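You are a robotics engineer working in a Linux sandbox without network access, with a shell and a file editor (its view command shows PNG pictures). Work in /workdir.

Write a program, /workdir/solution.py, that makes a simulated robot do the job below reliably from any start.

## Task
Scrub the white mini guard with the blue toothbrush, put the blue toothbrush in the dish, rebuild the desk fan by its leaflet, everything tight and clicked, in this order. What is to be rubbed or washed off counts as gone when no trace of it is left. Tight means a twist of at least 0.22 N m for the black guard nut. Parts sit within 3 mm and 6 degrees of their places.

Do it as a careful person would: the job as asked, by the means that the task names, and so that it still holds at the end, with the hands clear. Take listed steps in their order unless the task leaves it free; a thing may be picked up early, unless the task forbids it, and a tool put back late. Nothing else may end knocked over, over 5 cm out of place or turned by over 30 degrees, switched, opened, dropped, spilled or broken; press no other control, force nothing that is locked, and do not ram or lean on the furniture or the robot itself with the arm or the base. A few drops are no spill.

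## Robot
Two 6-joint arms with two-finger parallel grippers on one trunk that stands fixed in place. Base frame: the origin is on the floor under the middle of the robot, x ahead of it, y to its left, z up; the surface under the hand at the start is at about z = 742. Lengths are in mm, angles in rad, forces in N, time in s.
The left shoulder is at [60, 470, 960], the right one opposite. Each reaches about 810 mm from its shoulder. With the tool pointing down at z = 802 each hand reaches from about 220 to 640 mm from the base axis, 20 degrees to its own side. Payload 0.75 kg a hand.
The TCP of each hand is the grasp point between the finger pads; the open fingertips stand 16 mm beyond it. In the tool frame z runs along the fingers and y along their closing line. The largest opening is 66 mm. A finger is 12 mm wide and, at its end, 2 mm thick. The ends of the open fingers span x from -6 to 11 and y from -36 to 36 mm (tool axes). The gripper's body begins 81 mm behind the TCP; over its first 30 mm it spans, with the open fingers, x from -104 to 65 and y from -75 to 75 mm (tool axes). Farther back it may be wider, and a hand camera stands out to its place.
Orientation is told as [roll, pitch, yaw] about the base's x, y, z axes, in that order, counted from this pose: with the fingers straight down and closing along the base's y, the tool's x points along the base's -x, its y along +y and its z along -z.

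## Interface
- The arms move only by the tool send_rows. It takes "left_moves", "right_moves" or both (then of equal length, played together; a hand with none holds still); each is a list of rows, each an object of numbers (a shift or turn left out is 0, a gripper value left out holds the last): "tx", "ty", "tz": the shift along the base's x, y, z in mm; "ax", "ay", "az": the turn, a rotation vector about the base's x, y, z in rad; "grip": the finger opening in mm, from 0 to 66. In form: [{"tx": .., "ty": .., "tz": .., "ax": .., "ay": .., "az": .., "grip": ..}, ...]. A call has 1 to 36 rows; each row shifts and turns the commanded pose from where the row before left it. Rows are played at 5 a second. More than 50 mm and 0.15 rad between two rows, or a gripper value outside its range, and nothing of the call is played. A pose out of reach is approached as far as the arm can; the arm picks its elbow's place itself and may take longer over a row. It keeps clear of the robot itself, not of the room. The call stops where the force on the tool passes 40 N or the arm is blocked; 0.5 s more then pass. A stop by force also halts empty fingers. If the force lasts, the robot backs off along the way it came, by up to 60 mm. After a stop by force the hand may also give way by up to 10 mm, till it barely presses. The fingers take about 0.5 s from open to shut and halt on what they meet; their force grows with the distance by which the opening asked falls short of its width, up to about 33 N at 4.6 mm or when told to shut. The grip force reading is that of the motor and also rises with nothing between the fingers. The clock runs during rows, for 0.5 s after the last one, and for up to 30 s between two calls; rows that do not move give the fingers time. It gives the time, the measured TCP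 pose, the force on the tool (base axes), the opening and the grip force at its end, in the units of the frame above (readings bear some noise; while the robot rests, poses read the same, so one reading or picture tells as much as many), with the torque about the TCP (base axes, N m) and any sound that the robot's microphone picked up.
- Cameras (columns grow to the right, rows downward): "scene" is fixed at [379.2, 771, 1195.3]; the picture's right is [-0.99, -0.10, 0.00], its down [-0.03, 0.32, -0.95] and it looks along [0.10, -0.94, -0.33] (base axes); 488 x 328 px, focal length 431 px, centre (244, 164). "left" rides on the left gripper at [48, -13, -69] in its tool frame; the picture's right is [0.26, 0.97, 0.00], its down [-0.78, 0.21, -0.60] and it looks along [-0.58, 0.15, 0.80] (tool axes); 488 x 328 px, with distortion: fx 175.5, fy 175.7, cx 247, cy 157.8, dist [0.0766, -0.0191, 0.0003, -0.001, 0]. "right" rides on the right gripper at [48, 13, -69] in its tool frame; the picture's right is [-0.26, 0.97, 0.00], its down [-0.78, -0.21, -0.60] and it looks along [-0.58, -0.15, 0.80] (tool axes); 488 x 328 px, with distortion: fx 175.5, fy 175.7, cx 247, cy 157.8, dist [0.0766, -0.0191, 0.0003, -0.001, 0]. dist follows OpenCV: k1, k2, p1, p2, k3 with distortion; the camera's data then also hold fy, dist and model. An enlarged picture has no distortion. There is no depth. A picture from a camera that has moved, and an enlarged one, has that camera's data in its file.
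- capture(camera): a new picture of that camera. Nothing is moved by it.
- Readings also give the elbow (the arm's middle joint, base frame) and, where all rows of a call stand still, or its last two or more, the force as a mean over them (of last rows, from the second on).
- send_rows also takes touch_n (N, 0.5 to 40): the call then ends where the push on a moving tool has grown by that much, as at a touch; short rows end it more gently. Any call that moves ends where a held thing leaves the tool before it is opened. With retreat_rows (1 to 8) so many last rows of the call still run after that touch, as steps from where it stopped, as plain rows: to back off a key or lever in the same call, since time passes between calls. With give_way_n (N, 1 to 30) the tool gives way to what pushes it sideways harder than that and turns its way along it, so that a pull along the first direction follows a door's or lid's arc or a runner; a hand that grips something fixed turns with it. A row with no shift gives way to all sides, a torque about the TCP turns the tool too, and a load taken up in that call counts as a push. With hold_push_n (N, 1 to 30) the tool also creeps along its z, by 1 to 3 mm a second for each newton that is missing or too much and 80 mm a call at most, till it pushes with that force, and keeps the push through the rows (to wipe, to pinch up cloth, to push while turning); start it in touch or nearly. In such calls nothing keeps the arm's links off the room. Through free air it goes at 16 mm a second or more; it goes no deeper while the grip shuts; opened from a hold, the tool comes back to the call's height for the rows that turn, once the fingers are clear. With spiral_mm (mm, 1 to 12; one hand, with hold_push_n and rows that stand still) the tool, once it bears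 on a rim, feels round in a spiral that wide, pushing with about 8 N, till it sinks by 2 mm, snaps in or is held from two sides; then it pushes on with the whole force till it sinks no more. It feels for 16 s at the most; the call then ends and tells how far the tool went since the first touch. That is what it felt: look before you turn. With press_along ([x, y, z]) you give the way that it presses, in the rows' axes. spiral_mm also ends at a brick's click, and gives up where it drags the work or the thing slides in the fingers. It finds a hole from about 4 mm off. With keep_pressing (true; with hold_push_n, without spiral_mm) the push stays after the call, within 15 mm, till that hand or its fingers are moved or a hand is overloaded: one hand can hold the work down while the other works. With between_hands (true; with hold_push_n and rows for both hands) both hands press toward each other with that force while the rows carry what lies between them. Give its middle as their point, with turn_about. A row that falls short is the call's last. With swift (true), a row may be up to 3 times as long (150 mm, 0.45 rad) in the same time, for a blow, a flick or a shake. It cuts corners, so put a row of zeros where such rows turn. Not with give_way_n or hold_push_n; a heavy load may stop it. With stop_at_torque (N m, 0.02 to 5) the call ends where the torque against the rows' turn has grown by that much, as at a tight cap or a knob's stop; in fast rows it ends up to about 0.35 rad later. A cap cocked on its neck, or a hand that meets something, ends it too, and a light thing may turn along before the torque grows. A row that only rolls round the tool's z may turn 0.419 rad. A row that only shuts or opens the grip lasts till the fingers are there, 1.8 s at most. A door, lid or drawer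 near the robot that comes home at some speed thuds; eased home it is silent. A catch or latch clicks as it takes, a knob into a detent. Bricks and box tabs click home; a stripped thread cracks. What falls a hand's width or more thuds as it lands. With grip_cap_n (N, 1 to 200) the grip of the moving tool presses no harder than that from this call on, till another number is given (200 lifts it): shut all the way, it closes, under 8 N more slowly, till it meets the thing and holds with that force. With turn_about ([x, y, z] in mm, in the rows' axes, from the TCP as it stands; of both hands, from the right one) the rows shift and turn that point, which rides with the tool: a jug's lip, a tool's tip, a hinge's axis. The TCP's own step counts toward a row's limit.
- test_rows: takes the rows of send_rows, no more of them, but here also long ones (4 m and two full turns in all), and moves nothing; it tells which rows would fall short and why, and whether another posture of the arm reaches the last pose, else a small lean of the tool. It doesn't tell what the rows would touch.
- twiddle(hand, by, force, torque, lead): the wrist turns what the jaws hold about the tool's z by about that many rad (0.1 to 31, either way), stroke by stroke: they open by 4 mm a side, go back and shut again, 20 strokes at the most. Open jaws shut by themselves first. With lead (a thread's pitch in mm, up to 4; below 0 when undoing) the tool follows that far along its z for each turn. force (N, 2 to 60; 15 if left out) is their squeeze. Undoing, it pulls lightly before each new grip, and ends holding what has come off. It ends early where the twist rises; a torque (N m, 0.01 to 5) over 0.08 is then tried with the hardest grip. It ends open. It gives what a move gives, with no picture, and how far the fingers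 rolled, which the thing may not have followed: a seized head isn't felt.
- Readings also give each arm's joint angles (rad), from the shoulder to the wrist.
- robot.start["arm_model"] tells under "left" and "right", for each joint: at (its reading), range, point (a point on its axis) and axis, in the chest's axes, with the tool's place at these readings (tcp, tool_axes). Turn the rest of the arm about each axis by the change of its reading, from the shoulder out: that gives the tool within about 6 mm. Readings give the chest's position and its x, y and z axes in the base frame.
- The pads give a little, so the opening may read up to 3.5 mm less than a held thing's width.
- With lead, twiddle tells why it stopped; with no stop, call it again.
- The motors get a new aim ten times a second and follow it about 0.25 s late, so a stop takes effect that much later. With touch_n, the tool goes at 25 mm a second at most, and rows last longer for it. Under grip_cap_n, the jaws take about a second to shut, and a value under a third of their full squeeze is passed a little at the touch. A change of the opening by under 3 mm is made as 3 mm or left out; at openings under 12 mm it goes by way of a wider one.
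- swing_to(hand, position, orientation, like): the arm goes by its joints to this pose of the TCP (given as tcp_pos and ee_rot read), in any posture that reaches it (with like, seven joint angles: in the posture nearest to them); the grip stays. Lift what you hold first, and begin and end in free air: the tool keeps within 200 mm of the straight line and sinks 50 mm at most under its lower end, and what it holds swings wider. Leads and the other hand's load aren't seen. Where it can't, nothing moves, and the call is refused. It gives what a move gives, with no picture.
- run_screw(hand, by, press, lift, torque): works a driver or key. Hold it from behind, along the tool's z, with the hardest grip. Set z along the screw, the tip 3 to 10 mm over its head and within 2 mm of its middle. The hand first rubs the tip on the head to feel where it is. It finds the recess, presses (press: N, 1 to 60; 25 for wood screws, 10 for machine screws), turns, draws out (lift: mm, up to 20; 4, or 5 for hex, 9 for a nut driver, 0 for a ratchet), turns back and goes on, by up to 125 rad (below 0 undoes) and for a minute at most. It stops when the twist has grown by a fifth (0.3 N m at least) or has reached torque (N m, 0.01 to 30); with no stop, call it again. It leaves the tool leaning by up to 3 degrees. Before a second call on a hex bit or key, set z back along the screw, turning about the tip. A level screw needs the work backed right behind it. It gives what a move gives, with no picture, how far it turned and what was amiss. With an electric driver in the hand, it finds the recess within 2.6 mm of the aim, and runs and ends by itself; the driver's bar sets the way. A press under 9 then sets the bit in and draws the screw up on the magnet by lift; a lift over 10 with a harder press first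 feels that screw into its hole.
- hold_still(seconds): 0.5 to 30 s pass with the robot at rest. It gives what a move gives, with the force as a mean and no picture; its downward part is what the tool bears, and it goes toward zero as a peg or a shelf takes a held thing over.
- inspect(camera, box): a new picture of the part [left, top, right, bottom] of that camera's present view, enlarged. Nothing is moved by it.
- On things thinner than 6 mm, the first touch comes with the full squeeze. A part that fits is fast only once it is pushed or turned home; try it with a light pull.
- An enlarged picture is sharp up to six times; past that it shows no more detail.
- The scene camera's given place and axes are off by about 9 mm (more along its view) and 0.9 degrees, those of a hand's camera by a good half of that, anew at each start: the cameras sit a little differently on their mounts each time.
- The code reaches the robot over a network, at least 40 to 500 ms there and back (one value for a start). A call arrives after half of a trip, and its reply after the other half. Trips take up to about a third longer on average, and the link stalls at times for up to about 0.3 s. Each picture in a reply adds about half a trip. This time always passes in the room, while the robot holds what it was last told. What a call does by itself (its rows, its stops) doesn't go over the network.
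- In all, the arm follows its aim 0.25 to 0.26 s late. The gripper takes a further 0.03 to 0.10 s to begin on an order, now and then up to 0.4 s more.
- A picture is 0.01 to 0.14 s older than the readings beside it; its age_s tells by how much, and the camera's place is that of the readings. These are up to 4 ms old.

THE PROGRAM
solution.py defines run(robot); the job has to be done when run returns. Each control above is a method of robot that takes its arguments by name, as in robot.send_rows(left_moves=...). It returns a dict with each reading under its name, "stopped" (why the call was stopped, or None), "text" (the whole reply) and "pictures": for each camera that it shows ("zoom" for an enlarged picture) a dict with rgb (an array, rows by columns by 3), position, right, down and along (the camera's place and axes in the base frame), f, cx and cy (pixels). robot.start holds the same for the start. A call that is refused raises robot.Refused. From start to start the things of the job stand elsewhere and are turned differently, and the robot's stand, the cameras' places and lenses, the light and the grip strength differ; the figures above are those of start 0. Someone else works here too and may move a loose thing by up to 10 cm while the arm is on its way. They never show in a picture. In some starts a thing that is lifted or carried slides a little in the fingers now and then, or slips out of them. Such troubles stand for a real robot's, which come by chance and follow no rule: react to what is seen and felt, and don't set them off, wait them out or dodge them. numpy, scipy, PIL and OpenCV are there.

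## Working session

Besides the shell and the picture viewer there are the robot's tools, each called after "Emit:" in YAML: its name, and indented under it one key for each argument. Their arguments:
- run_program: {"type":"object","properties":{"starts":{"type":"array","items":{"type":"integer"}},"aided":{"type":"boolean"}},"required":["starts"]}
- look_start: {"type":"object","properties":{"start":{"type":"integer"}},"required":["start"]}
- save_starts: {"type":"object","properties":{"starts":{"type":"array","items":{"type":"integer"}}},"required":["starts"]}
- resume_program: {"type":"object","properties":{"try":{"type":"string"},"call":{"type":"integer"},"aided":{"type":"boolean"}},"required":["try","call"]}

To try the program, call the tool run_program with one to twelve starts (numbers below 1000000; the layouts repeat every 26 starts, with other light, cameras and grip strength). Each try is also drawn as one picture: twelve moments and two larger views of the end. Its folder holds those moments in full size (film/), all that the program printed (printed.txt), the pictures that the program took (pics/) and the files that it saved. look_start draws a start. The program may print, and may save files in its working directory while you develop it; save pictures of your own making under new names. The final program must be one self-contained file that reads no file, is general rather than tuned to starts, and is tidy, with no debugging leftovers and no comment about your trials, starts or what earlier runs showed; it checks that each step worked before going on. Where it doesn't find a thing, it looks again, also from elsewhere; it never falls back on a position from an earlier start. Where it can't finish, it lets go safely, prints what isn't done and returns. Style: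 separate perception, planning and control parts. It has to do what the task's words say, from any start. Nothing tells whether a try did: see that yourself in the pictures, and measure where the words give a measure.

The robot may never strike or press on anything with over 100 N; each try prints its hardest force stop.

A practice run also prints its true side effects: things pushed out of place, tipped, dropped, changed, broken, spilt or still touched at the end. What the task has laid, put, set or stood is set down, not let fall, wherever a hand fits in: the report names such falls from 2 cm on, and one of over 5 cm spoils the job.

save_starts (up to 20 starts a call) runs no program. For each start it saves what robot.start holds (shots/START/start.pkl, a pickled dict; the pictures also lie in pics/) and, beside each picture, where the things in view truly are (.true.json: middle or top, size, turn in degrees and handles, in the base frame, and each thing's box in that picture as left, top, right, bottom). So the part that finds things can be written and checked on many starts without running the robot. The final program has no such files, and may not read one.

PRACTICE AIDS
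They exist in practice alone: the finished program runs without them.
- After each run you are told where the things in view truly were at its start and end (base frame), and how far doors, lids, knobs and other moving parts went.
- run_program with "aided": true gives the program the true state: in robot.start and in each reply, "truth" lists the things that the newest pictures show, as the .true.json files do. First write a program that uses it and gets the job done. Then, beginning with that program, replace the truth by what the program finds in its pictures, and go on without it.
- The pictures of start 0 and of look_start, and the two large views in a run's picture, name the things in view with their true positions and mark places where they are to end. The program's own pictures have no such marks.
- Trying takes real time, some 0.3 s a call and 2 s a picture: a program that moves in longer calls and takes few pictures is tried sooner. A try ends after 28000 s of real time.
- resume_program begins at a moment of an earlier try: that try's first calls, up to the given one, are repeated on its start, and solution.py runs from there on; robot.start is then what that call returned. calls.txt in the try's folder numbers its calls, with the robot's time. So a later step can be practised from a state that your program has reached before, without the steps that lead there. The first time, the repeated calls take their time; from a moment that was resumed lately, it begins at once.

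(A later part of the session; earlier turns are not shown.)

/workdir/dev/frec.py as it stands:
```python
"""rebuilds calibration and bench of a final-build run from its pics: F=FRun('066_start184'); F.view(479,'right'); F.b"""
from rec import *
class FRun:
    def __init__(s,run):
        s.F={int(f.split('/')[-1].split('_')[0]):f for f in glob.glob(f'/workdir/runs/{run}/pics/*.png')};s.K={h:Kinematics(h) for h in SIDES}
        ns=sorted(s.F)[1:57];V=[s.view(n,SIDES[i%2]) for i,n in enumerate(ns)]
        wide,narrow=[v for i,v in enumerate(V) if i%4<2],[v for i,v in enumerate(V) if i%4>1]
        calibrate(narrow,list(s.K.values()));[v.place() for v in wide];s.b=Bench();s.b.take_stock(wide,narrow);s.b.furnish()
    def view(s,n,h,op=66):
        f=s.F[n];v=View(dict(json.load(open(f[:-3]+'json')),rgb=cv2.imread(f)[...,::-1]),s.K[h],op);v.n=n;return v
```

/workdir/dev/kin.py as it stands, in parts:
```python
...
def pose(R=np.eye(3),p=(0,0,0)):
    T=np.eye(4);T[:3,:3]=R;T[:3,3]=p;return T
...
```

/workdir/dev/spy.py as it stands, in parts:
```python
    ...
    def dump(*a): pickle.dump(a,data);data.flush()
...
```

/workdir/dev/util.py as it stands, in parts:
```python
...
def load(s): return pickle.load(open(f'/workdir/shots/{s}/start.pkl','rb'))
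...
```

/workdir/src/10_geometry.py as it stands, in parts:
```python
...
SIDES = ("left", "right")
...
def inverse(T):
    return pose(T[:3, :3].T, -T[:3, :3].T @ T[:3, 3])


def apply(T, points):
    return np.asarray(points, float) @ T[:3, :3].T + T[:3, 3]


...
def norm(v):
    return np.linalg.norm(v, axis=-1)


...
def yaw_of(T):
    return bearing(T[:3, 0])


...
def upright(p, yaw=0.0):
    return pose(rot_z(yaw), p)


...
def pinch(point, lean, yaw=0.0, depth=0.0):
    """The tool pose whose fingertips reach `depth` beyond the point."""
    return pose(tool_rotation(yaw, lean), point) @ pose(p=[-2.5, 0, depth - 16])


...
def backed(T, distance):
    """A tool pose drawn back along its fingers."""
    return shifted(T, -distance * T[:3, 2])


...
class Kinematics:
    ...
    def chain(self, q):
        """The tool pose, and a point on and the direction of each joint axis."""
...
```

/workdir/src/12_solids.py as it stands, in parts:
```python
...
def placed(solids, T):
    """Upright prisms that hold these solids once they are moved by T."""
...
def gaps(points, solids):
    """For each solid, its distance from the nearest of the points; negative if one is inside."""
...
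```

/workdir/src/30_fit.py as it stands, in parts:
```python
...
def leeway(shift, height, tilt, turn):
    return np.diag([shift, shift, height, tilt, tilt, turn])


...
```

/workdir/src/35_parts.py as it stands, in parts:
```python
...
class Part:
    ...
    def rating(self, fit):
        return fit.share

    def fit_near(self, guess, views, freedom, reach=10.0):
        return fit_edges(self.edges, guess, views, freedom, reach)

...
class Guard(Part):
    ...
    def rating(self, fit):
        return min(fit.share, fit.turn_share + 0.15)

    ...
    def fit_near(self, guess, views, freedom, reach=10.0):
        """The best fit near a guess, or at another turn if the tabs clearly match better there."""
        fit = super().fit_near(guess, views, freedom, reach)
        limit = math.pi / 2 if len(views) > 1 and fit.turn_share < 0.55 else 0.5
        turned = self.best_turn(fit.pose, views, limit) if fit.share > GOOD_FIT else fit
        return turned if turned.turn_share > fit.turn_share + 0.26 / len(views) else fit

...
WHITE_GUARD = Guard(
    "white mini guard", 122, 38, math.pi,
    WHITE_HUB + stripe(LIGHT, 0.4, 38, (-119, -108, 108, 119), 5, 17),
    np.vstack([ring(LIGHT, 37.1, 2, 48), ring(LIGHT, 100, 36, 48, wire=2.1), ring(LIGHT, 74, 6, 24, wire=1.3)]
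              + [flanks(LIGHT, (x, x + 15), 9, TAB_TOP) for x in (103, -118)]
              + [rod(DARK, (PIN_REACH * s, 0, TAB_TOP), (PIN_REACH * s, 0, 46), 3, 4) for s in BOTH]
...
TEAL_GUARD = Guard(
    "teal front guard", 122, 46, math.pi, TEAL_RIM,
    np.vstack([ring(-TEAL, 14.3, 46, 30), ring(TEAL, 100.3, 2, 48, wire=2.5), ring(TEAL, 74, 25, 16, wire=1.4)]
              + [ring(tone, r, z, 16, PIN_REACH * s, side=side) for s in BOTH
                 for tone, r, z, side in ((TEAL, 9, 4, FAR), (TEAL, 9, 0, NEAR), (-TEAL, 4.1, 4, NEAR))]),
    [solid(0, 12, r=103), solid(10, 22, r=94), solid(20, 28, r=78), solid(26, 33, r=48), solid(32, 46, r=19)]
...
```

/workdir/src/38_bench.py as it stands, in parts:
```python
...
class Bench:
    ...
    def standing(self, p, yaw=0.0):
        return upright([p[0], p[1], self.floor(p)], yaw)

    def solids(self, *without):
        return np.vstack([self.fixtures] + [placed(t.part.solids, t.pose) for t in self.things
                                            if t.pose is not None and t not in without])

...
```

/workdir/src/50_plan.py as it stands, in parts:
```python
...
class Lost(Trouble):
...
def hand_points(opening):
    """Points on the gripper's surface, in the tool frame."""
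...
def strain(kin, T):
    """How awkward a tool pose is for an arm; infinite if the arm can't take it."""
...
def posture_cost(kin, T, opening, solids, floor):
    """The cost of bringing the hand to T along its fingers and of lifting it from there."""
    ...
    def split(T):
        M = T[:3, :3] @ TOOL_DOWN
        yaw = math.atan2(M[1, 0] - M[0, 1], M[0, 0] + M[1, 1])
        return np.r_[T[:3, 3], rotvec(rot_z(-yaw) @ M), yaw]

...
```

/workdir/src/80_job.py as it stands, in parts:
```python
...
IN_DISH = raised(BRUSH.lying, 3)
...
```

```bash
cd /workdir && cat src/60_arm.py; cat src/38_bench.py; sed -n '/^# The leaflets/,$p' src/35_parts.py
```

```text
# ======================================================================
# Control: the arms
# ======================================================================

class Link:
    """The robot, its newest readings and the sounds that it has heard."""

    MAX_ROWS = 36

    def __init__(self, robot):
        self.robot = robot
        self.readings = robot.start
        self.sounds = []

    def call(self, name, **arguments):
        try:
            reply = getattr(self.robot, name)(**arguments)
        except self.robot.Refused as refusal:
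            raise Trouble(f"the robot refused {name}: {refusal}") from refusal
        if "left_tcp_pos" in reply:
            self.readings = reply
        if reply.get("heard"):
            self.sounds.append(str(reply["heard"]))
        return reply

    def play(self, aims, rest=0, **options):
        """Sends each arm through its commanded poses; returns why that was stopped, or None."""
        rows = {arm: arm.rows(poses) for arm, poses in aims.items()}
        count = max(map(len, rows.values())) + rest
        for queue in rows.values():
            queue += [(queue[-1][0], {})] * (count - len(queue))
        for first in range(0, count, self.MAX_ROWS):
            batch = {arm: queue[first:first + self.MAX_ROWS] for arm, queue in rows.items()}
            moves = {f"{arm.side}_moves": [row for _, row in queue] for arm, queue in batch.items()}
            stopped = self.call("send_rows", **moves, **options)["stopped"]
            for arm, queue in batch.items():
                arm.note_command(queue[-1][0], stopped)
            if stopped:
                return stopped
        return None


def eased(count):
    """Shares of a way, one for each row, that start and end gently."""
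    u = (np.arange(count) + 1) / count
    return 0.4 * u + 0.6 * u * u * (3 - 2 * u)


class Arm:
    """Moves one hand in true poses, making up for its joints' sag and friction."""

    STIFFNESS = np.array([43.0, 265.0, 227.0, 78.0, 37.0, 10.4])
    STEADY_BOX = [70, 0, 418, 234]

    def __init__(self, link, side):
        self.link, self.side = link, side
        self.kin = Kinematics(side)
        self.lens = Lens(link.robot.start["pictures"][side])
        self.parking = pose(tool_rotation(0), [300, -450 * self.kin.sign, 1010])
        self.command = None
        self.adrift = True
        self.lead = np.zeros(6)
        self.load = None
        self.grasp = None

    def reading(self, name):
        return self.link.readings[f"{self.side}_{name}"]

    @property
    def read_pose(self):
        return pose(Rotation.from_euler("xyz", self.reading("ee_rot")).as_matrix() @ TOOL_DOWN, self.reading("tcp_pos"))

    @property
    def joints(self):
        return self.kin.joints(self.read_pose) + self.kin.joint_error

    @property
    def pose(self):
        return self.kin.forward(self.joints)

    @property
    def opening(self):
        return self.reading("gripper_width")

    @property
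    def has_lost_load(self):
        return self.load is not None and self.opening < 0.4 * self.load.part.width

    @property
    def points(self):
        """Points on the hand and on what it holds, in the tool frame."""
        points = hand_points(round(self.opening))
        return points if self.load is None else np.vstack([points, apply(inverse(self.grasp), outline(self.load.part.solids))])

    def sag_and_band(self, q):
        """Middle and half width of the range by which a joint's aim leads it without moving it."""
        tool, points, axes = self.kin.chain(q)
        masses = (0.8 * (points[1] + 0.7 * (points[2] - points[1])) + 0.75 * (points[2] + 0.62 * (points[3] - points[2]))
                  + 0.85 * (points[3] + 75 * tool[:3, 2]) - 2.4 * points[1])
        torque = np.cross(masses, -9.81 * UP) @ axes[1] / 1000
        return np.array([0, -2.8 * torque, -6, 0, 0, 0]) / 1000, np.array([2, 2 * abs(torque) + 0.5, 8, 3, 4, 2]) / 1000

    def anchor(self):
        """Gives the arm an aim that is known to the program, where it stands."""
        q = self.kin.joints(self.read_pose)
        aim = self.kin.forward(q + self.sag_and_band(q)[0])
        self.link.call("swing_to", hand=self.side, position=aim[:3, 3].tolist(), like=list(self.reading("joint angles")),
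                       orientation=Rotation.from_matrix(aim[:3, :3] @ TOOL_DOWN).as_euler("xyz").tolist())
        self.command, self.adrift = aim, False

    def note_command(self, aim, stopped):
        """After a stop the arm's aim is only roughly known, until it is anchored again."""
        self.command = self.read_pose if stopped else aim
        self.adrift = self.adrift or bool(stopped)

    def review_command(self):
        """Near its full reach the robot leaves part of a stretch undone; in free air the elbow shows how much."""
        q, aim, wrist = self.kin.joints(self.read_pose), self.kin.joints(self.command), self.kin.wrist(self.command)
        sag, band = self.sag_and_band(q)
        aim[2] = q[2] + sag[2] + np.clip(aim[2] - q[2] - sag[2], -1.4 * band[2], 1.4 * band[2])
        if norm(wrist) > 560:
            self.command = shifted(self.command, wrist * (norm(self.kin.wrist(self.kin.forward(aim))) / norm(wrist) - 1))

    def aims(self, joint_path):
        """Commanded poses that take the arm through these true joint angles."""
        out, before = [], self.joints
        for q in joint_path:
            sag, band = self.sag_and_band(q)
            self.lead = np.clip(self.lead + (q - before) / 0.001, -1, 1)
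            out.append(self.kin.forward(q - self.kin.joint_error + sag + 0.7 * band * self.lead))
            before = q
        return out

    def rows(self, aims):
        out, before = [], self.command
        for aim in aims:
            for T in between(before, aim, 48.0, 0.145):
                step = as_played(difference(T, before))
                before = nudged(before, step)
                out.append((before, as_row(step)))
        return out

    def send(self, aims, rest=0):
        if self.has_lost_load:
            raise Trouble(f"the {self.load.part.name} has slipped out of the fingers")
        stopped = self.link.play({self: aims}, rest)
        if stopped:
            raise Trouble(f"the {self.side} hand was stopped: {stopped}")

    def follow(self, path, speed):
        """Goes along closely spaced poses, at `speed` mm a row."""
        joints = np.array([self.kin.joints(T) for T in path])
        if np.abs(np.diff(joints, axis=0)).max() > 1.2:
            raise Trouble(f"the {self.side} wrist would have to flip")
        steps = np.maximum(norm(np.diff([T[:3, 3] for T in path], axis=0)), 230 * np.abs(np.diff(joints, axis=0)).max(1))
        way = np.r_[0, np.cumsum(steps)]
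        stations = way[-1] * eased(math.ceil(way[-1] / speed) + 1)
        self.send(self.aims(np.column_stack([np.interp(stations, way, q) for q in joints.T])))
        if not is_near(self.pose, path[-1], 45):
            self.adrift = True
            raise Trouble(f"the {self.side} hand has fallen short")

    def line(self, T, speed=12.0):
        self.follow([self.pose] + [within_reach(self.kin, P, 3) for P in between(self.pose, T, 8, 0.05)], speed)

    def settle(self, T, tolerance=0.5):
        """Eases the hand onto a pose nearby, against its joints' friction; the height matters least."""
        scale = np.array([1, 1, 0.5, 60, 60, 60])
        for slack in tolerance * np.linspace(1, 2.8, 12):
            if not is_near(T, self.pose, 28):
                raise Trouble(f"the {self.side} hand has not got to its place")
            self.review_command()
            error = difference(T, self.pose)
            if norm((error * scale)[:3]) < slack and norm(error[3:]) < 0.024 * slack:
                return
            q = self.joints
            sag, band = self.sag_and_band(q)
            J = self.kin.jacobian(q) * scale[:, None]
            damping = np.diag([120, 60, 60, 10, 10, 10]) * (1.0 if norm((error * scale)[:3]) < 2.5 else 0.2)
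            step = np.linalg.solve(J.T @ J + damping ** 2, J.T @ (error * scale))
            lead = self.kin.joints(self.command) + self.kin.joint_error - q - sag
            way = np.sign(step) * (np.abs(step) * norm(J.T) > 0.15)
            lead = np.where(way != 0, way * np.clip(way * lead + 0.08 * band, 0.55 * band, 2 * band) + step, 0.7 * lead)
            self.lead = np.clip(lead / band, -1, 1)
            self.send([self.kin.forward(q + sag + lead - self.kin.joint_error)])

    def reach(self, T, speed=8.0, tolerance=0.5):
        self.line(T, speed)
        self.settle(within_reach(self.kin, T, 4.5), tolerance)

    def circle(self, T, radius):
        """Aims the hand once round a pose, on a level circle."""
        poses = [shifted(T, radius * way) for way in spokes(10)] + [T]
        self.send(self.aims([self.kin.joints(within_reach(self.kin, P, 3)) for P in poses]))

    def relax(self):
        """Takes the push off whatever the hand bears on."""
        self.lead[:] = 0
        self.send(self.aims([self.joints]))

    def yielding(self):
        """How far the joints' aims must lead for each newton with which the fingertips are to press down."""
        return self.kin.jacobian(self.joints, apply(self.pose, [0, 0, 14]))[2] / -1000 / self.STIFFNESS

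    def press(self, done, limit, step=3):
        """Presses straight down where the hand touches, harder and harder until `done` or the limit in N."""
        start = self.pose
        self.line(raised(start, -4), 3)
        pushed, lowered = self.yielding(), self.kin.joints(raised(self.pose, -1)) - self.joints
        aim = self.kin.joints(self.command)
        for force in np.arange(step, 1.4 * limit, step):
            felt = self.reading("ft_force")
            if done() or felt[2] > limit or norm(felt) > max(35, limit) or norm(difference(self.pose, start)[:3]) > 5:
                break
            self.send([self.kin.forward(aim + force * (0.65 * pushed + 0.43 * lowered))])
        self.relax()

    def roll(self, angle, step, **options):
        """Turns the hand about its fingers' axis; returns why that was stopped, or None."""
        count = math.ceil(abs(angle) / step) or 1
        twist = as_played(np.r_[0, 0, 0, angle / count * self.command[:3, 2]])
        stopped = self.link.call("send_rows", **{f"{self.side}_moves": [as_row(twist)] * count}, **options)["stopped"]
        self.note_command(nudged(self.command, count * twist), stopped)
        return stopped

    def set_fingers(self, opening, force=200):
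        rows = [{"grip": float(opening)}] + [{}] * (1 if opening else 2)
        reply = self.link.call("send_rows", **{f"{self.side}_moves": rows}, grip_cap_n=force)
        self.note_command(self.command, reply["stopped"])

    def pause(self):
        self.link.call("hold_still", seconds=0.5)

    def come_to_rest(self):
        try:
            self.anchor()
        except Trouble:
            self.pause()

    def picture(self):
        return View(self.link.call("capture", camera=self.side)["pictures"][self.side], self.kin, self.opening)

    def enlarged(self, box):
        return View(self.link.call("inspect", camera=self.side, box=box)["pictures"]["zoom"], self.kin, self.opening)

    def close_up(self, point, radius):
        """An enlarged picture of what lies within the radius of a point."""
        ahead = apply(inverse(self.pose @ self.kin.mount), point)
        across = unit(np.cross([0, 1, 0], ahead))
        down = unit(np.cross(ahead, across))
        pixels = self.lens.project(ahead + radius * np.array([across, -across, down, -down]))
        low = np.clip(pixels.min(0), 0, self.lens.size - 60)
        high = np.clip(pixels.max(0), low + 55, self.lens.size)
        return self.enlarged([int(v) for v in (*low, *high)])


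def as_played(twist):
    """A row's twist, rounded as the robot rounds it."""
    return np.r_[twist[:3].round(1), twist[3:].round(4)]


def as_row(twist):
    return dict(zip(("tx", "ty", "tz", "ax", "ay", "az"), twist.tolist()))


# ======================================================================
# Perception: what lies where
# ======================================================================

@dataclasses.dataclass(eq=False)
class Thing:
    part: Part
    pose: np.ndarray = None
    came_from: np.ndarray = None
    lost: bool = False
    mounted: bool = False

    @property
    def middle(self):
        return apply(self.pose, 0.6 * self.part.height * UP)


def inside(area, points):
    return ((points[..., :2] > area[0]) & (points[..., :2] < area[1])).all(-1)


class Bench:
    """The things of the job, as they were last seen."""

    AREA = np.array([[200.0, -500.0], [870.0, 480.0]])

    def __init__(self):
        self.things = [Thing(part) for part in (MOTOR, WHITE_GUARD, TEAL_GUARD, IMPELLER, BRUSH, DISH, NUT, CAP, CAP)]
        self.motor, self.white, self.teal, self.impeller, self.brush, self.dish, self.nut, *self.caps = self.things
        self.plane = np.array([0.0, 0.0, TABLE_Z])
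        self.fixtures = np.array([ROBOT_STAND])
        self.brush_rest = None

    def floor(self, p):
        return self.plane @ [p[0] - 500, p[1], 1]

    def standing(self, p, yaw=0.0):
        return upright([p[0], p[1], self.floor(p)], yaw)

    def solids(self, *without):
        return np.vstack([self.fixtures] + [placed(t.part.solids, t.pose) for t in self.things
                                            if t.pose is not None and t not in without])

    def on_mat(self, points):
        return self.motor.pose is None or inside(self.motor.pose[:2, 3] + MAT, points)

    def behind_motor(self, eye, points):
        """Which of these points near the table the motor hides from an eye."""
        if self.motor.pose is None:
            return np.False_
        start, ray = points - self.motor.pose[:3, 3], eye - points
        passes = [norm((start + ray * (z - start[..., 2:]) / ray[..., 2:])[..., :2]) for z in (45, 70, MOTOR_TOP)]
        return (np.min(passes, axis=0) < 48) & (start[..., 2] < 30)

    def levelled(self, part, T):
        """A measured pose, made exactly level if the part lies on the mat."""
        foot = T @ inverse(part.lying)
        on_mat = tilt_of(foot) < 0.03 + 1.5 / part.radius and abs(foot[2, 3] - self.floor(foot[:3, 3])) < 4
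        return upright(foot[:3, 3], yaw_of(foot)) @ part.lying if on_mat else T

    def best_match(self, thing, matches, views, fitting):
        """The fit of a thing's edges that best bears out a match of its pattern; without a pose if there is none."""
        part, best, found = thing.part, 0.17, Fit(None)
        twins = [t.pose for t in self.things if t.part is part and t is not thing and t.pose is not None]
        for score, guess in sorted(matches, key=lambda match: -match[0]):
            top = apply(guess, part.height * UP)
            if score > max(0.46, math.sqrt(best)) and gaps(top[None], self.fixtures).min() > -6:
                fit = fitting(guess, [view for view in views if not self.behind_motor(view.eye, top)] or views)
                rating = part.rating(fit)
                worth = score ** 2 * rating * (1.0 if rating > part.sure_fit else 0.6 if rating > GOOD_FIT else 0.0)
                if worth > best and all(norm(difference(fit.pose, twin)[:3]) > 14 for twin in twins):
                    best, found = worth, fit
        return found

    def find_again(self, thing, wide, narrow, area):
        """The pose in an area of a thing that may have been moved or dropped, even onto something; None if it isn't there."""
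        part, matches = thing.part, []
        pattern, rim = part.fallen_pattern or part.pattern, part.radius + 80
        for height in (0, 20, 45, 70, 95, 120, 145):
            mosaic = Mosaic(wide, area[0] - rim, area[1] + rim, self.plane[2] + height, self.behind_motor)
            matches += mosaic.matches(pattern, part.yaws, 3 if height else 6, functools.partial(inside, area))
        matches = [home_in(pattern, guess, wide) for _, guess in sorted(matches, key=lambda match: -match[0])[:14]]
        matches = [(score, T @ part.lying) for score, T in matches]
        if isinstance(part, Guard):
            matches += [(fit.share, fit.pose) for fit in part.leaning_fits(self.motor.pose[:3, 3], narrow)]
        return self.best_match(thing, matches, narrow, functools.partial(part.fit_tumbled, floor=self.floor(area.mean(0)))).pose

    def take_stock(self, wide, narrow):
        """Finds the things that are still missing in the views of a survey; one that is in doubt counts as lost."""
        mosaic = Mosaic(wide, *self.AREA, self.plane[2], self.behind_motor)
        for thing in self.things:
            if thing.pose is None:
                matches = mosaic.matches(thing.part.pattern, thing.part.yaws, 12, self.on_mat)
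                fit = self.best_match(thing, matches, narrow, thing.part.fit_standing)
                thing.pose, thing.lost = fit.pose, thing.part.rating(fit) <= thing.part.sure_fit
        return [t for t in self.things if t.pose is None]

    def furnish(self):
        """Sets the table's plane and the fixed obstacles, once every thing has been found."""
        feet = np.array([t.pose[:3, 3] for t in (self.motor, self.white, self.teal, self.impeller, self.nut)])
        rows = np.vstack([np.column_stack([feet[:, :2] - [500, 0], np.ones(len(feet))]), 120 * np.eye(3)[:2]])
        self.plane = np.linalg.lstsq(rows, np.r_[feet[:, 2], 0, 0], rcond=None)[0]
        for thing in (self.nut, *self.caps):
            thing.pose = self.standing(thing.pose[:3, 3])
        self.brush_rest = self.brush.pose
        self.fixtures = np.vstack([ROBOT_STAND, placed(SURROUNDINGS, upright(self.motor.pose[:3, 3])),
                                   placed(BRUSH_REST, self.brush_rest)])


DUST_BINS, SPOT_WIDTH = 60, 6.7


def dustiness(view, guard):
    """For each of the white guard's spokes, how much its picture varies along it; NaN where it is hidden."""
    points = apply(guard, np.arange(45, 68, 0.5)[:, None, None] * spokes(12 * DUST_BINS) + 4 * UP)
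    grey, seen = ndimage.uniform_filter(view.sample(view.log_colour, points).mean(-1), 2), view.shows(points)
    seen = seen[4:] & seen[:-4]
    change, share = (x.mean(0).reshape(DUST_BINS, -1).mean(1) for x in (np.abs(grey[4:] - grey[:-4]) * seen, seen))
    return np.where(share > 0.3, change / np.maximum(share, 0.3), math.nan)


def dust_spots(levels, threshold):
    """Angles on the white guard at which to brush, spread over each dusty arc."""
    dusty = ndimage.median_filter(levels, 5, mode="wrap") > threshold
    first, spots = int(np.argmin(dusty)), []
    for arc, in ndimage.find_objects(ndimage.label(np.roll(dusty, -first))[0]):
        length = arc.stop - arc.start
        count = max(1, round(length / SPOT_WIDTH))
        spots += [(first + arc.start + length * (i + 0.5) / count) * 2 * math.pi / DUST_BINS for i in range(count)]
    return spots


# The leaflets and the other jobs' gear stand round the mat; both are given from the motor.
MAT = np.array([[-170.0, -185.0], [350.0, 420.0]])
SURROUNDINGS = [block((foot + step, 600), ys, 1.75 * next_step)
                for foot, ys in ((348, (-112, 316)), (196, (447, 900)))
                for step, next_step in itertools.pairwise((0, 15, 35, 60, 85, 115, 160))]
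SURROUNDINGS += [block((-170, 55), (432, 900), 30), solid(0, 9, 120, 467, r=35), solid(0, 68, 120, 467, r=27),
                 solid(0, 150, 120, 467, r=12), block((-60, 600), (570, 900), 105),
                 block((-10, 600), (-900, -210), 10), block((-10, 600), (-900, -360), 80)]
ROBOT_STAND = block((-300, 182), (-700, 700), 835)
```

```bash
cd /workdir/dev && cat > an101.py <<'E'
from frec import *
np.set_printoptions(precision=1,suppress=True,linewidth=160)
F=FRun('084_start307');b=F.b
pickle.dump((F.K,b),open('/tmp/f307.pkl','wb'))
print('motor',b.motor.pose[:3,3],'teal',b.teal.pose[:3,3],yaw_of(b.teal.pose))
for n,h,op in ((768,'right',50),(797,'right',66),(802,'right',66),(811,'right',55),(822,'right',55),(833,'right',55),(845,'right',55),(848,'right',55)):
    for h in SIDES:
        v=F.view(n,h,op);T,pts,ax=F.K[h].chain(v.joints)
        fit=TEAL_GUARD.fit_near(upright([685,-115,743],yaw_of(b.teal.pose)),[v],leeway(30,0.5,0.005,0.3),25) if n!=768 or 1 else None
        print(n,h,'tcp',T[:3,3],'z',T[:3,2]*10,'wrist',pts[3],'elbow',pts[2],'q',np.round(v.joints,2).tolist(),'stretch %.0f'%norm(pts[3]-pts[0]),'teal',fit.pose[:3,3],'%.2f'%TEAL_GUARD.rating(fit))
E
python3 an101.py; grep -n "TEAL_GUARD = " -B12 -A12 ../src/35_parts.py; grep -n "WHITE_GUARD = " -A10 ../src/35_parts.py;  grep -n "IMPELLER = " -A10 ../src/35_parts.py
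```

```text
motor [446.7 -93.7 742. ] teal [ 677.  -106.8  742.3] 1.5786255369433633
768 left tcp [497.   71.  830.9] z [ 4.4  4.8 -7.6] wrist [408.7 -24.9 982.4] elbow [236.  220.2 971.3] q [0.96, 1.34, 0.2, -0.7, 1.74, 1.11] stretch 606 teal [ 685. -115.  743.] 0.00
768 right tcp [ 646.5 -137.3  837.9] z [ 4.5  4.6 -7.7] wrist [ 557.4 -228.8  991.6] elbow [ 305.3 -351.1 1098.7] q [0.45, 0.9, 1.03, 0.41, 0.58, -0.62] stretch 554 teal [ 686.2 -114.4  742.8] 0.26
797 left tcp [488.2  21.4 902.3] z [ 4.3  1.9 -8.8] wrist [ 401.5  -16.2 1078.4] elbow [ 232.4  224.5 1019.8] q [0.96, 1.18, 0.2, -0.48, 1.65, 0.67] stretch 606 teal [ 693.  -126.5  743. ] 0.26
797 right tcp [568.7 -90.2 930.6] z [ 4.5  1.7 -8.8] wrist [ 479.6 -124.3 1106.1] elbow [ 249.7 -313.7 1142. ] q [0.69, 0.74, 0.95, -0.18, 0.98, 0.39] stretch 563 teal [ 659.  -112.   742.9] 0.28
802 left tcp [446.3  77.4 885.7] z [ 2.6  5.2 -8.1] wrist [ 395.   -27.1 1048.1] elbow [ 229.1  219.1 1004.5] q [0.98, 1.23, 0.2, -0.59, 1.99, 1.33] stretch 606 teal [ 685. -115.  743.] 0.00
802 right tcp [ 603.6 -151.7  923.4] z [ 2.7  4.9 -8.3] wrist [ 550.6 -250.5 1088.8] elbow [ 281.8 -370.8 1145.8] q [0.42, 0.72, 1.04, 0.44, 0.94, -0.85] stretch 553 teal [ 694.8 -106.   743.1] 0.26
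811 left tcp [481.6 112.  848.7] z [ 4.1  7.2 -5.7] wrist [400.7 -31.  962.3] elbow [232.  217.1 961.2] q [0.97, 1.37, 0.2, -0.92, 1.95, -1.93] stretch 606 teal [ 685. -115.  743.] 0.00
811 right tcp [ 629.1 -102.2  843.9] z [ 4.1  6.9 -6. ] wrist [ 548.2 -240.8  963. ] elbow [ 306.4 -354.3 1099.5] q [0.44, 0.9, 1.14, 1.1, 0.54, 1.76] stretch 539 teal [ 686.5 -114.5  743. ] 0.29
822 left tcp [506.2  71.2 833. ] z [ 4.6  4.6 -7.5] wrist [413.5 -21.4 983.8] elbow [238.5 221.9 972. ] q [0.95, 1.34, 0.2, -0.71, 1.71, 1.06] stretch 606 teal [ 685. -115.  743.] 0.00
822 right tcp [ 638.1 -108.4  839.8] z [ 4.7  4.4 -7.6] wrist [ 544.4 -197.3  992.3] elbow [ 299.  -335.5 1095.5] q [0.51, 0.92, 1.01, 0.3, 0.55, -0.45] stretch 557 teal [ 683.3 -115.7  742.9] 0.26
833 left tcp [504.6  72.  835.4] z [ 4.6  4.7 -7.5] wrist [412.4 -22.2 985.5] elbow [237.9 221.5 972.9] q [0.95, 1.33, 0.2, -0.72, 1.72, 1.09] stretch 606 teal [ 685. -115.  743.] 0.00
833 right tcp [ 636.  -107.9  842.8] z [ 4.7  4.5 -7.6] wrist [ 542.8 -198.3  994.7] elbow [ 297.6 -336.3 1098.6] q [0.51, 0.9, 1.02, 0.32, 0.55, -0.5] stretch 555 teal [ 699.7 -119.7  743.1] 0.27
845 left tcp [480.5 111.2 848.6] z [ 4.1  7.2 -5.7] wrist [399.6 -31.7 962.4] elbow [231.4 216.7 961.2] q [0.98, 1.37, 0.2, -0.91, 1.95, -1.93] stretch 606 teal [ 685. -115.  743.] 0.00
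845 right tcp [ 632.9 -111.2  843.8] z [ 4.   6.9 -6. ] wrist [ 552.1 -249.6  963. ] elbow [ 308.3 -358.8 1099.6] q [0.42, 0.9, 1.14, 1.11, 0.55, 1.74] stretch 539 teal [ 686.4 -114.1  743.1] 0.22
848 left tcp [492.3 121.  813.9] z [ 3.8  7.  -6. ] wrist [415.6 -19.8 933.1] elbow [239.5 222.7 946.4] q [0.94, 1.42, 0.2, -0.87, 1.89, -1.85] stretch 606 teal [ 685. -115.  743.] 0.00
848 right tcp [641.3 -81.7 797.1] z [ 3.8  6.8 -6.2] wrist [ 564.6 -218.   921.3] elbow [ 321.7 -339.3 1049.1] q [0.46, 1.08, 0.93, 0.99, 0.55, 1.83] stretch 565 teal [ 687.1 -114.2  743.1] 0.34
145-    np.vstack([ring(LIGHT, 37.1, 2, 48), ring(LIGHT, 100, 36, 48, wire=2.1), ring(LIGHT, 74, 6, 24, wire=1.3)]
146-              + [flanks(LIGHT, (x, x + 15), 9, TAB_TOP) for x in (103, -118)]
147-              + [rod(DARK, (PIN_REACH * s, 0, TAB_TOP), (PIN_REACH * s, 0, 46), 3, 4) for s in BOTH]
148-              + [ring(DARK, 3.4, 2, 8, 27 * s) for s in BOTH]),
149-    [solid(0, 3, r=37), solid(3, 7, r=75), solid(6, 14, r=86, hole=79), solid(10, 22, r=94, hole=87), solid(18, 38, r=102, hole=95)]
150-    + [solid(33, TAB_TOP, 111 * s, half=(11, 9)) for s in BOTH] + [solid(TAB_TOP, 54, PIN_REACH * s, r=3) for s in BOTH],
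151-    tuple(Grasp(pose(rot_z(0.5 + math.pi * k / 4)) @ pose(rot_y(0.43), [100, 0, 36]) @ pinch([0, 0, 0], lean, s * math.pi / 2, 20),
152-                8 * lean ** 2) for k in range(4) for s in BOTH for lean in (0, 0.25, 0.5)),
153-    width=2.1, opening=26, hub=WHITE_HUB, rim=halo(LIGHT, 0.3, 36, 100, 107, 24))
154-
155-TEAL_RIM = halo(TEAL, 0.4, 3, 100, 109, 16) + stripe(TEAL, 0.5, 3, (-118, -109, 109, 118), 4, 17)
156-
157:TEAL_GUARD = Guard(
158-    "teal front guard", 122, 46, math.pi, TEAL_RIM,
159-    np.vstack([ring(-TEAL, 14.3, 46, 30), ring(TEAL, 100.3, 2, 48, wire=2.5), ring(TEAL, 74, 25, 16, wire=1.4)]
160-              + [ring(tone, r, z, 16, PIN_REACH * s, side=side) for s in BOTH
161-                 for tone, r, z, side in ((TEAL, 9, 4, FAR), (TEAL, 9, 0, NEAR), (-TEAL, 4.1, 4, NEAR))]),
162-    [solid(0, 12, r=103), solid(10, 22, r=94), solid(20, 28, r=78), solid(26, 33, r=48), solid(32, 46, r=19)]
163-    + [solid(0, 4, PIN_REACH * s, r=9) for s in BOTH],
164-    round_grasps(35, (0, 0.3, 0.45, 0.6, 0.7, -0.6, -0.7, -0.8, -0.9, -1.0), np.arange(12) * math.pi / 12),
165-    width=36, opening=58, fallen_pattern=TEAL_RIM + halo(TEAL, 0.7, 45, 17, 6, 20),
166-    hub=halo(TEAL, 0.7, 45, 17, 6, 8) + halo(LIGHT, 0.7, 45, 6, 17, 8), rim=halo(TEAL, 0.42, 2, 100, 107, 24))
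167-
168-IMPELLER = Part(
169-    "yellow impeller", 24, 40, 0,
142:WHITE_GUARD = Guard(
143-    "white mini guard", 122, 38, math.pi,
144-    WHITE_HUB + stripe(LIGHT, 0.4, 38, (-119, -108, 108, 119), 5, 17),
145-    np.vstack([ring(LIGHT, 37.1, 2, 48), ring(LIGHT, 100, 36, 48, wire=2.1), ring(LIGHT, 74, 6, 24, wire=1.3)]
146-              + [flanks(LIGHT, (x, x + 15), 9, TAB_TOP) for x in (103, -118)]
147-              + [rod(DARK, (PIN_REACH * s, 0, TAB_TOP), (PIN_REACH * s, 0, 46), 3, 4) for s in BOTH]
148-              + [ring(DARK, 3.4, 2, 8, 27 * s) for s in BOTH]),
149-    [solid(0, 3, r=37), solid(3, 7, r=75), solid(6, 14, r=86, hole=79), solid(10, 22, r=94, hole=87), solid(18, 38, r=102, hole=95)]
150-    + [solid(33, TAB_TOP, 111 * s, half=(11, 9)) for s in BOTH] + [solid(TAB_TOP, 54, PIN_REACH * s, r=3) for s in BOTH],
151-    tuple(Grasp(pose(rot_z(0.5 + math.pi * k / 4)) @ pose(rot_y(0.43), [100, 0, 36]) @ pinch([0, 0, 0], lean, s * math.pi / 2, 20),
152-                8 * lean ** 2) for k in range(4) for s in BOTH for lean in (0, 0.25, 0.5)),
168:IMPELLER = Part(
169-    "yellow impeller", 24, 40, 0,
170-    halo(YELLOW + LIGHT / 2, 0.5, 20, 66, 84, 24) + halo(YELLOW, 0.25, 38, 10, 100, 12),
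171-    np.vstack([ring(LIGHT, 18, 40, 24, side=NEAR), ring(DARK, 15.8, 40), ring(LIGHT, 10.1, 40, 24), ring(DARK, 3.3, 40, 12)]),
172-    [solid(0, 40, r=18), solid(1, 22, r=76)],
173-    round_grasps(26, (0, 0.2, 0.4, 0.55, 0.7, 0.8, 0.9)), width=34.3, opening=56, sure_fit=0.48)
174-
175-NUT = Part(
176-    "black guard nut", 24, 14, 0,
177-    halo(BLACK, 0.3, 13, 17, 27, 16) + halo(BLACK, 0.15, 13, 16, 3, 8) + halo(GREY, 0.1, 13, 17, 27, 8),
178-    drum(BLACK, 20.8, 0, 14, 48), [solid(0, 14, r=21)],
```

```bash
cd /workdir/dev && cat > an102.py <<'E'
from frec import *
np.set_printoptions(precision=1,suppress=True,linewidth=170)
K,b=pickle.load(open('/tmp/f307.pkl','rb'))
F=FRun.__new__(FRun);F.K=K;F.F={int(f.split('/')[-1].split('_')[0]):f for f in glob.glob('/workdir/runs/084_start307/pics/*.png')}
for n,op in ((768,58),(797,66),(802,66),(811,58),(822,58),(833,58),(845,58),(848,58)):
    v=F.view(n,'right',op)
    fits=[TEAL_GUARD.fit_near(upright([x,y,742.5],yaw),[v],leeway(8,0.5,0.005,0.2),13) for x in (650,665,680) for y in (-90,-75,-60) for yaw in (1.3,1.58,1.9)]
    f=max(fits,key=TEAL_GUARD.rating);print(n,f.pose[:3,3],'%.2f %.2f'%(yaw_of(f.pose),TEAL_GUARD.rating(f)),flush=True)
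    if n==848: teal=f.pose
white=upright([446.7,-93.7,838],math.radians(2));S=placed(WHITE_GUARD.solids,white)
hp=hand_points(58)
for n in (811,822,833,845,848):
    v=F.view(n,'right',58);T=v.tool
    d=(teal[:3,3]+[0,0,35]-T[:3,3])@T[:3,2]
    print(n,'to knob',d.round(),'x',T[:3,0]*10,'y',T[:3,1]*10)
    for s in (0,10,20,30,40,50):
        P=apply(backed(T,-s),hp);g=np.array([gaps(p[None],S).min() for p in P]);i=g.argmin()
        print('    ',s,'%.1f'%g[i],hp[i],P[i],'pin top in tool',apply(inverse(backed(T,-s)),apply(white,[113,0,54])),'tab',apply(inverse(backed(T,-s)),apply(white,[118,0,38])))
E
python3 an102.py
```

```text
768 [654.6 -59.6 743.1] 1.58 0.78
797 [654.5 -60.2 742.9] 1.58 0.86
802 [654.3 -60.  743. ] 1.58 0.91
811 [654.  -60.7 743. ] 1.58 0.92
822 [654.3 -60.2 743.2] 1.58 0.78
833 [654.3 -60.2 743.1] 1.58 0.84
845 [654.3 -60.5 743. ] 1.58 0.91
848 [654.4 -60.6 742.9] 1.58 0.88
811 to knob 78.0 x [3.4 4.9 8. ] y [ 8.5 -5.3 -0.4]
     0 5.1 [-18. -55. -75.] [ 545.9 -134.1  876.1] pin top in tool [ 21.2 -67.3 -48.1] tab [ 10.1 -62.5 -36.5]
     10 5.7 [-18. -75. -75.] [ 533.  -116.6  870.9] pin top in tool [ 21.2 -67.3 -58.1] tab [ 10.1 -62.5 -46.5]
     20 3.3 [-18. -75. -75.] [ 537.  -109.7  864.9] pin top in tool [ 21.2 -67.3 -68.1] tab [ 10.1 -62.5 -56.5]
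     30 -1.5 [  0. -75. -75.] [547.2 -93.9 873.4] pin top in tool [ 21.2 -67.3 -78.1] tab [ 10.1 -62.5 -66.5]
     40 -2.0 [-30. -75. -95.] [ 533.  -115.6  855.3] pin top in tool [ 21.2 -67.3 -88.1] tab [ 10.1 -62.5 -76.5]
     50 -1.4 [-30. -75. -95.] [ 537.  -108.7  849.4] pin top in tool [ 21.2 -67.3 -98.1] tab [ 10.1 -62.5 -86.5]
822 to knob 76.0 x [-5.5 -5.3 -6.5] y [-6.9  7.3 -0. ]
     0 7.6 [  0.  75. -75.] [551.3 -87.4 897.1] pin top in tool [ -0.1  67.6 -68.3] tab [  7.4  64.3 -53.7]
     10 1.8 [ 18.  75. -75.] [546.1 -92.4 877.8] pin top in tool [ -0.1  67.6 -78.3] tab [  7.4  64.3 -63.7]
     20 0.8 [ 18.  75. -75.] [550.8 -87.9 870.2] pin top in tool [ -0.1  67.6 -88.3] tab [  7.4  64.3 -73.7]
     30 2.1 [ 30.  75. -95.] [539.4 -98.7 870. ] pin top in tool [ -0.1  67.6 -98.3] tab [  7.4  64.3 -83.7]
     40 -2.4 [ 30.  75. -95.] [544.1 -94.2 862.4] pin top in tool [  -0.1   67.6 -108.3] tab [  7.4  64.3 -93.7]
     50 1.2 [ 30.  75. -95.] [548.8 -89.8 854.8] pin top in tool [  -0.1   67.6 -118.3] tab [   7.4   64.3 -103.7]
833 to knob 79.0 x [-5.3 -5.5 -6.5] y [-7.1  7.  -0.2]
     0 4.7 [ 13.5  53.  -44. ] [570.8 -97.8 866.7] pin top in tool [ -1.5  66.2 -64.8] tab [  6.2  63.  -50.3]
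     10 3.3 [ 18.  75. -75.] [543.  -94.3 879.3] pin top in tool [ -1.5  66.2 -74.8] tab [  6.2  63.  -60.3]
     20 -1.0 [ 18.  75. -75.] [547.7 -89.7 871.7] pin top in tool [ -1.5  66.2 -84.8] tab [  6.2  63.  -70.3]
     30 4.0 [ 18.  75. -75.] [552.3 -85.2 864.1] pin top in tool [ -1.5  66.2 -94.8] tab [  6.2  63.  -80.3]
     40 0.3 [ 30.  75. -95.] [541.3 -96.3 863.9] pin top in tool [  -1.5   66.2 -104.8] tab [  6.2  63.  -90.3]
     50 -0.3 [ 30.  75. -95.] [546.  -91.8 856.3] pin top in tool [  -1.5   66.2 -114.8] tab [   6.2   63.  -100.3]
845 to knob 83.0 x [3.4 4.9 8. ] y [ 8.5 -5.3 -0.3]
     0 0.8 [-18. -75. -75.] [ 532.8 -132.6  876.6] pin top in tool [ 24.5 -75.2 -43.6] tab [ 13.5 -70.5 -31.9]
     10 -0.6 [-18. -75. -75.] [ 536.8 -125.7  870.7] pin top in tool [ 24.5 -75.2 -53.6] tab [ 13.5 -70.5 -41.9]
     20 -2.4 [-18. -75. -75.] [ 540.9 -118.8  864.7] pin top in tool [ 24.5 -75.2 -63.6] tab [ 13.5 -70.5 -51.9]
     30 -2.1 [-18. -75. -75.] [ 544.9 -111.8  858.7] pin top in tool [ 24.5 -75.2 -73.6] tab [ 13.5 -70.5 -61.9]
     40 0.0 [ 18. -75. -75.] [561.1 -87.1 881.6] pin top in tool [ 24.5 -75.2 -83.6] tab [ 13.5 -70.5 -71.9]
     50 0.4 [ 18. -75. -75.] [565.1 -80.2 875.6] pin top in tool [ 24.5 -75.2 -93.6] tab [ 13.5 -70.5 -81.9]
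848 to knob 31.0 x [3.1 5.4 7.8] y [ 8.7 -4.9  0. ]
     0 3.6 [ 30. -75. -95.] [548.6 -93.4 879.6] pin top in tool [ 45.  -67.2 -96. ] tab [ 34.1 -62.9 -84. ]
     10 -2.4 [ 30. -75. -95.] [552.5 -86.6 873.4] pin top in tool [  45.   -67.2 -106. ] tab [ 34.1 -62.9 -94. ]
     20 4.0 [ 30. -75. -95.] [556.3 -79.8 867.2] pin top in tool [  45.   -67.2 -116. ] tab [  34.1  -62.9 -104. ]
     30 12.7 [ 30. -75. -95.] [560.2 -72.9 861. ] pin top in tool [  45.   -67.2 -126. ] tab [  34.1  -62.9 -114. ]
     40 18.6 [ 30. -75. -95.] [564.  -66.1 854.7] pin top in tool [  45.   -67.2 -136. ] tab [  34.1  -62.9 -124. ]
     50 23.9 [  -0.  -38. -175.] [ 560.2 -148.3  874.8] pin top in tool [  45.   -67.2 -146. ] tab [  34.1  -62.9 -134. ]
```

```bash
cd /workdir; grep -n "def round_grasps" -A8 src/35_parts.py; grep -n "def clear_motor" -A22 src/80_job.py; cd dev; cat > an103.py <<'E'
from frec import *
import time
np.set_printoptions(precision=1,suppress=True,linewidth=170)
K,b=pickle.load(open('/tmp/f307.pkl','rb'))
m=b.motor.pose[:3,3]
b.white.pose=upright(m+[0,0,96],0.02);b.impeller.pose=upright(m+[0,0,116]);b.nut.pose=upright(m+[0,0,98]);b.brush.pose=b.dish.pose@IN_DISH
b.caps[0].pose=b.standing([570,30]);b.caps[1].pose=b.standing([680,313])
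b.teal.pose=upright([654.3,-60.3,743],1.58)
S=b.solids(b.teal);hp=hand_points(58)
def sweepgap(T): return min(gaps(apply(backed(T,s),hp),S).min() for s in range(0,56,5))
if __name__=='__main__':
  for name,yaws,leans in (('now',np.arange(24)*15,(0,.3,.45,.6,.7,-.6,-.7,-.8,-.9,-1.)),('fine',np.arange(72)*5,np.r_[np.arange(0,1.2,.1),-np.arange(.4,1.25,.1)])):
    o=[]
    for side in SIDES:
      for y in yaws:
        for l in leans:
            T=b.teal.pose@pinch([0,0,35],l,math.radians(y));c=posture_cost(K[side],T,58,S,743)
            if c<math.inf:o.append((c,side,y,l,strain(K[side],T),gaps(apply(T,hp),S).min(),sweepgap(T)))
    print(name,len(o))
    for x in sorted(o)[:12]:print('  cost %.1f %s yaw %d lean %.1f strain %.1f gap %.1f sweep %.1f'%x)
E
python3 an103.py
```

```text
120:def round_grasps(z, leans, yaws=(0.0,)):
121-    """Grasps across a round part, down to the height z; a hand that leans far forward has its camera too low to see it well."""
122-    return tuple(Grasp(fingertip([0, 0, z], lean, yaw), 3 * lean ** 2 + 30 * max(0.0, lean - 0.6))
123-                 for lean in leans for yaw in yaws)
124-
125-
126-MOTOR_TOP, TAB_TOP, PIN_REACH = 94.5, 38.0, 113.0
127-SMALL_LEANS = (-0.15, 0, 0.15, 0.3, 0.45, 0.6, 0.75)
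128-
220:    def clear_motor(self):
221-        bench = self.bench
222-        cover = np.vstack([placed(WHITE_GUARD.solids, self.seat(bench.motor, 0)),
223-                           placed(TEAL_GUARD.solids, self.seat(bench.motor, TAB_TOP))])
224-        seats = [self.seat(bench.motor, NUT_LOOSE)] + [self.seat(bench.motor, CAP_LOOSE, s * PIN_REACH) for s in BOTH]
225-        for thing, seat in zip([bench.nut, *bench.caps], seats):
226-            self.hands.put_back(thing)
227-            self.locate(thing)
228-            if leg := self.planner.clearing_leg(thing, seat, cover):
229-                self.hands.carry(thing, leg)
230-        self.locate(bench.motor)
231-        self.gauge(bench.motor)
232-
233-    def mount_white_guard(self):
234-        guard, motor = self.bench.white, self.bench.motor
235-        seat = self.seat(motor, 0)
236-        if not guard.mounted:
237-            self.hands.release(self.mount(guard, motor, seat, [BOSS_TOP, STUD_TOP]))
238-        self.confirm(self.hands.use("right"), guard, seat)
239-
240-    def mount_nut(self):
241-        nut, motor = self.bench.nut, self.bench.motor
242-        if not nut.mounted:
now 7
  cost 34.1 right yaw 150 lean -0.9 strain 1.5 gap 2.5 sweep -3.4
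  cost 54.6 right yaw 315 lean 0.7 strain 2.3 gap 2.8 sweep -4.2
  cost 55.6 right yaw 135 lean -0.8 strain 1.7 gap 5.4 sweep -9.7
  cost 65.7 right yaw 120 lean -0.7 strain 4.1 gap 0.6 sweep -4.0
  cost 65.8 right yaw 135 lean -0.9 strain 2.2 gap -0.1 sweep -3.0
  cost 71.7 right yaw 135 lean -0.7 strain 2.6 gap 3.1 sweep -7.5
  cost 77.3 right yaw 150 lean -0.8 strain 5.9 gap 6.4 sweep -3.0
fine 36
  cost 17.5 right yaw 335 lean 1.0 strain 6.9 gap 5.7 sweep -1.8
  cost 23.5 right yaw 155 lean -0.9 strain 11.3 gap 2.5 sweep -1.9
  cost 26.2 right yaw 335 lean 1.1 strain 7.7 gap 3.2 sweep -1.9
  cost 27.4 right yaw 325 lean 1.0 strain 0.9 gap 1.7 sweep -3.3
  cost 32.4 right yaw 330 lean 0.9 strain 1.3 gap 1.0 sweep -3.1
  cost 32.6 right yaw 330 lean 1.0 strain 1.0 gap 3.1 sweep -3.4
  cost 34.1 right yaw 150 lean -0.9 strain 1.5 gap 2.5 sweep -3.4
  cost 38.6 right yaw 320 lean 1.0 strain 1.5 gap 2.0 sweep -2.9
  cost 42.6 right yaw 295 lean 0.8 strain 0.9 gap 1.1 sweep -7.4
  cost 46.4 right yaw 305 lean 0.7 strain 1.6 gap 0.9 sweep -3.5
  cost 49.9 right yaw 320 lean 0.7 strain 7.4 gap 2.8 sweep -1.1
  cost 49.9 right yaw 310 lean 0.8 strain 0.9 gap 3.2 sweep -9.6
```

```bash
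cd /workdir && echo "runs with printed.txt: $(ls runs/*/printed.txt | wc -l)"; for f in runs/0[4-9]*/trace.txt; do if grep -q "teal front guard is not where" $f; then echo "== $f"; grep -n "pick teal\|examined teal\|!! mount\|\*\* " $f | awk -F: '{$1="";print}' | awk '/pick teal/{p=1} p' | cut -c1-135 | head -7; fi; done 2>/dev/null | head -120; grep -l "teal front guard is not where" runs/0[4-9]*/printed.txt | tr '\n' ' '
```

```text
runs with printed.txt: 246
== runs/062_start156/trace.txt
 651 1053 pick teal front guard right cost 3 lean 0.45 [ 678.2 -210.8  747.1] -> [ 447.5 -196.   878.5]
 686 1103    examined teal front guard 0.85 [ 671.4 -239.8  746.4] yaw 1.60 roll -0.00 tilt 0.00
 686 1103 pick teal front guard right cost 2 lean 0.45 [ 671.4 -239.8  746.4] -> [ 447.5 -196.   878.5]
 763 1193 ** send_rows None snap
 796 1229 ** send_rows None snap
== runs/069_start195/trace.txt
 648 1270 pick teal front guard right cost 1 lean 0.45 [ 630.1 -159.   743.1] -> [ 400.1 -144.2  875.6]
 683 1347    examined teal front guard 0.84 [ 604.8 -108.   743.4] yaw -1.59 roll -0.00 tilt 0.01
 683 1347 pick teal front guard right cost 3 lean 0.45 [ 604.8 -108.   743.4] -> [ 400.1 -144.2  875.6]
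 721 1412 pick teal front guard right cost 0 lean 0.01 [ 399.4 -144.6  875.9] -> [ 400.1 -144.2  875.6]
 783 1501 ** send_rows None snap
 821 1556 ** send_rows None snap
== runs/071_start213/trace.txt
 687 1107 pick teal front guard right cost 3 lean 0.45 [ 678.  -210.7  741.9] -> [ 447.3 -197.   875.3]
 722 1172    examined teal front guard 0.89 [ 681.3 -127.5  742.1] yaw 1.53 roll -0.00 tilt 0.00
 722 1172 pick teal front guard right cost 6 lean 0.70 [ 681.3 -127.5  742.1] -> [ 447.3 -197.   875.3]
 788 1256 ** send_rows None snap
 817 1294 ** send_rows None snap
== runs/071_start216/trace.txt
 653 1289 pick teal front guard right cost 1 lean 0.44 [ 619.7 -159.7  739.1] -> [ 390.9 -144.5  872.7]
 689 1366    examined teal front guard 0.92 [628.1 -89.6 739.1] yaw 1.55 roll 0.00 tilt 0.00
 689 1366 pick teal front guard right cost 2 lean 0.60 [628.1 -89.6 739.1] -> [ 390.9 -144.5  872.7]
 747 1461 ** send_rows None snap
 778 1508 ** send_rows None snap
== runs/082_start1035/trace.txt
 731 1200 pick teal front guard right cost 13 lean 0.70 [ 677.7 -106.2  741. ] -> [448.5 -93.3 874.1]
 745 1231 ** send_rows stopped in row 4 (right hand)  the held thing left the tool; the commanded pose is now the measured one None
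 775 1292    examined teal front guard 0.90 [ 683.4 -136.7  740.4] yaw 1.58 roll 0.00 tilt 0.00
 775 1292 pick teal front guard right cost 4 lean 0.60 [ 683.4 -136.7  740.4] -> [448.5 -93.3 874.1]
 813 1363    examined teal front guard 0.90 [678.6 -81.5 740.1] yaw -1.56 roll 0.00 tilt 0.00
 813 1363 pick teal front guard right cost 37 lean 0.90 [678.6 -81.5 740.1] -> [ 632.6 -178.   740.8]
 851 1428 pick teal front guard right cost 1 lean 0.45 [ 632.6 -178.   740.8] -> [448.5 -93.3 874.1]
runs/073_start220/printed.txt runs/073_start225/printed.txt runs/073_start227/printed.txt runs/083_start301/printed.txt runs/084_start307/printed.txt 
```

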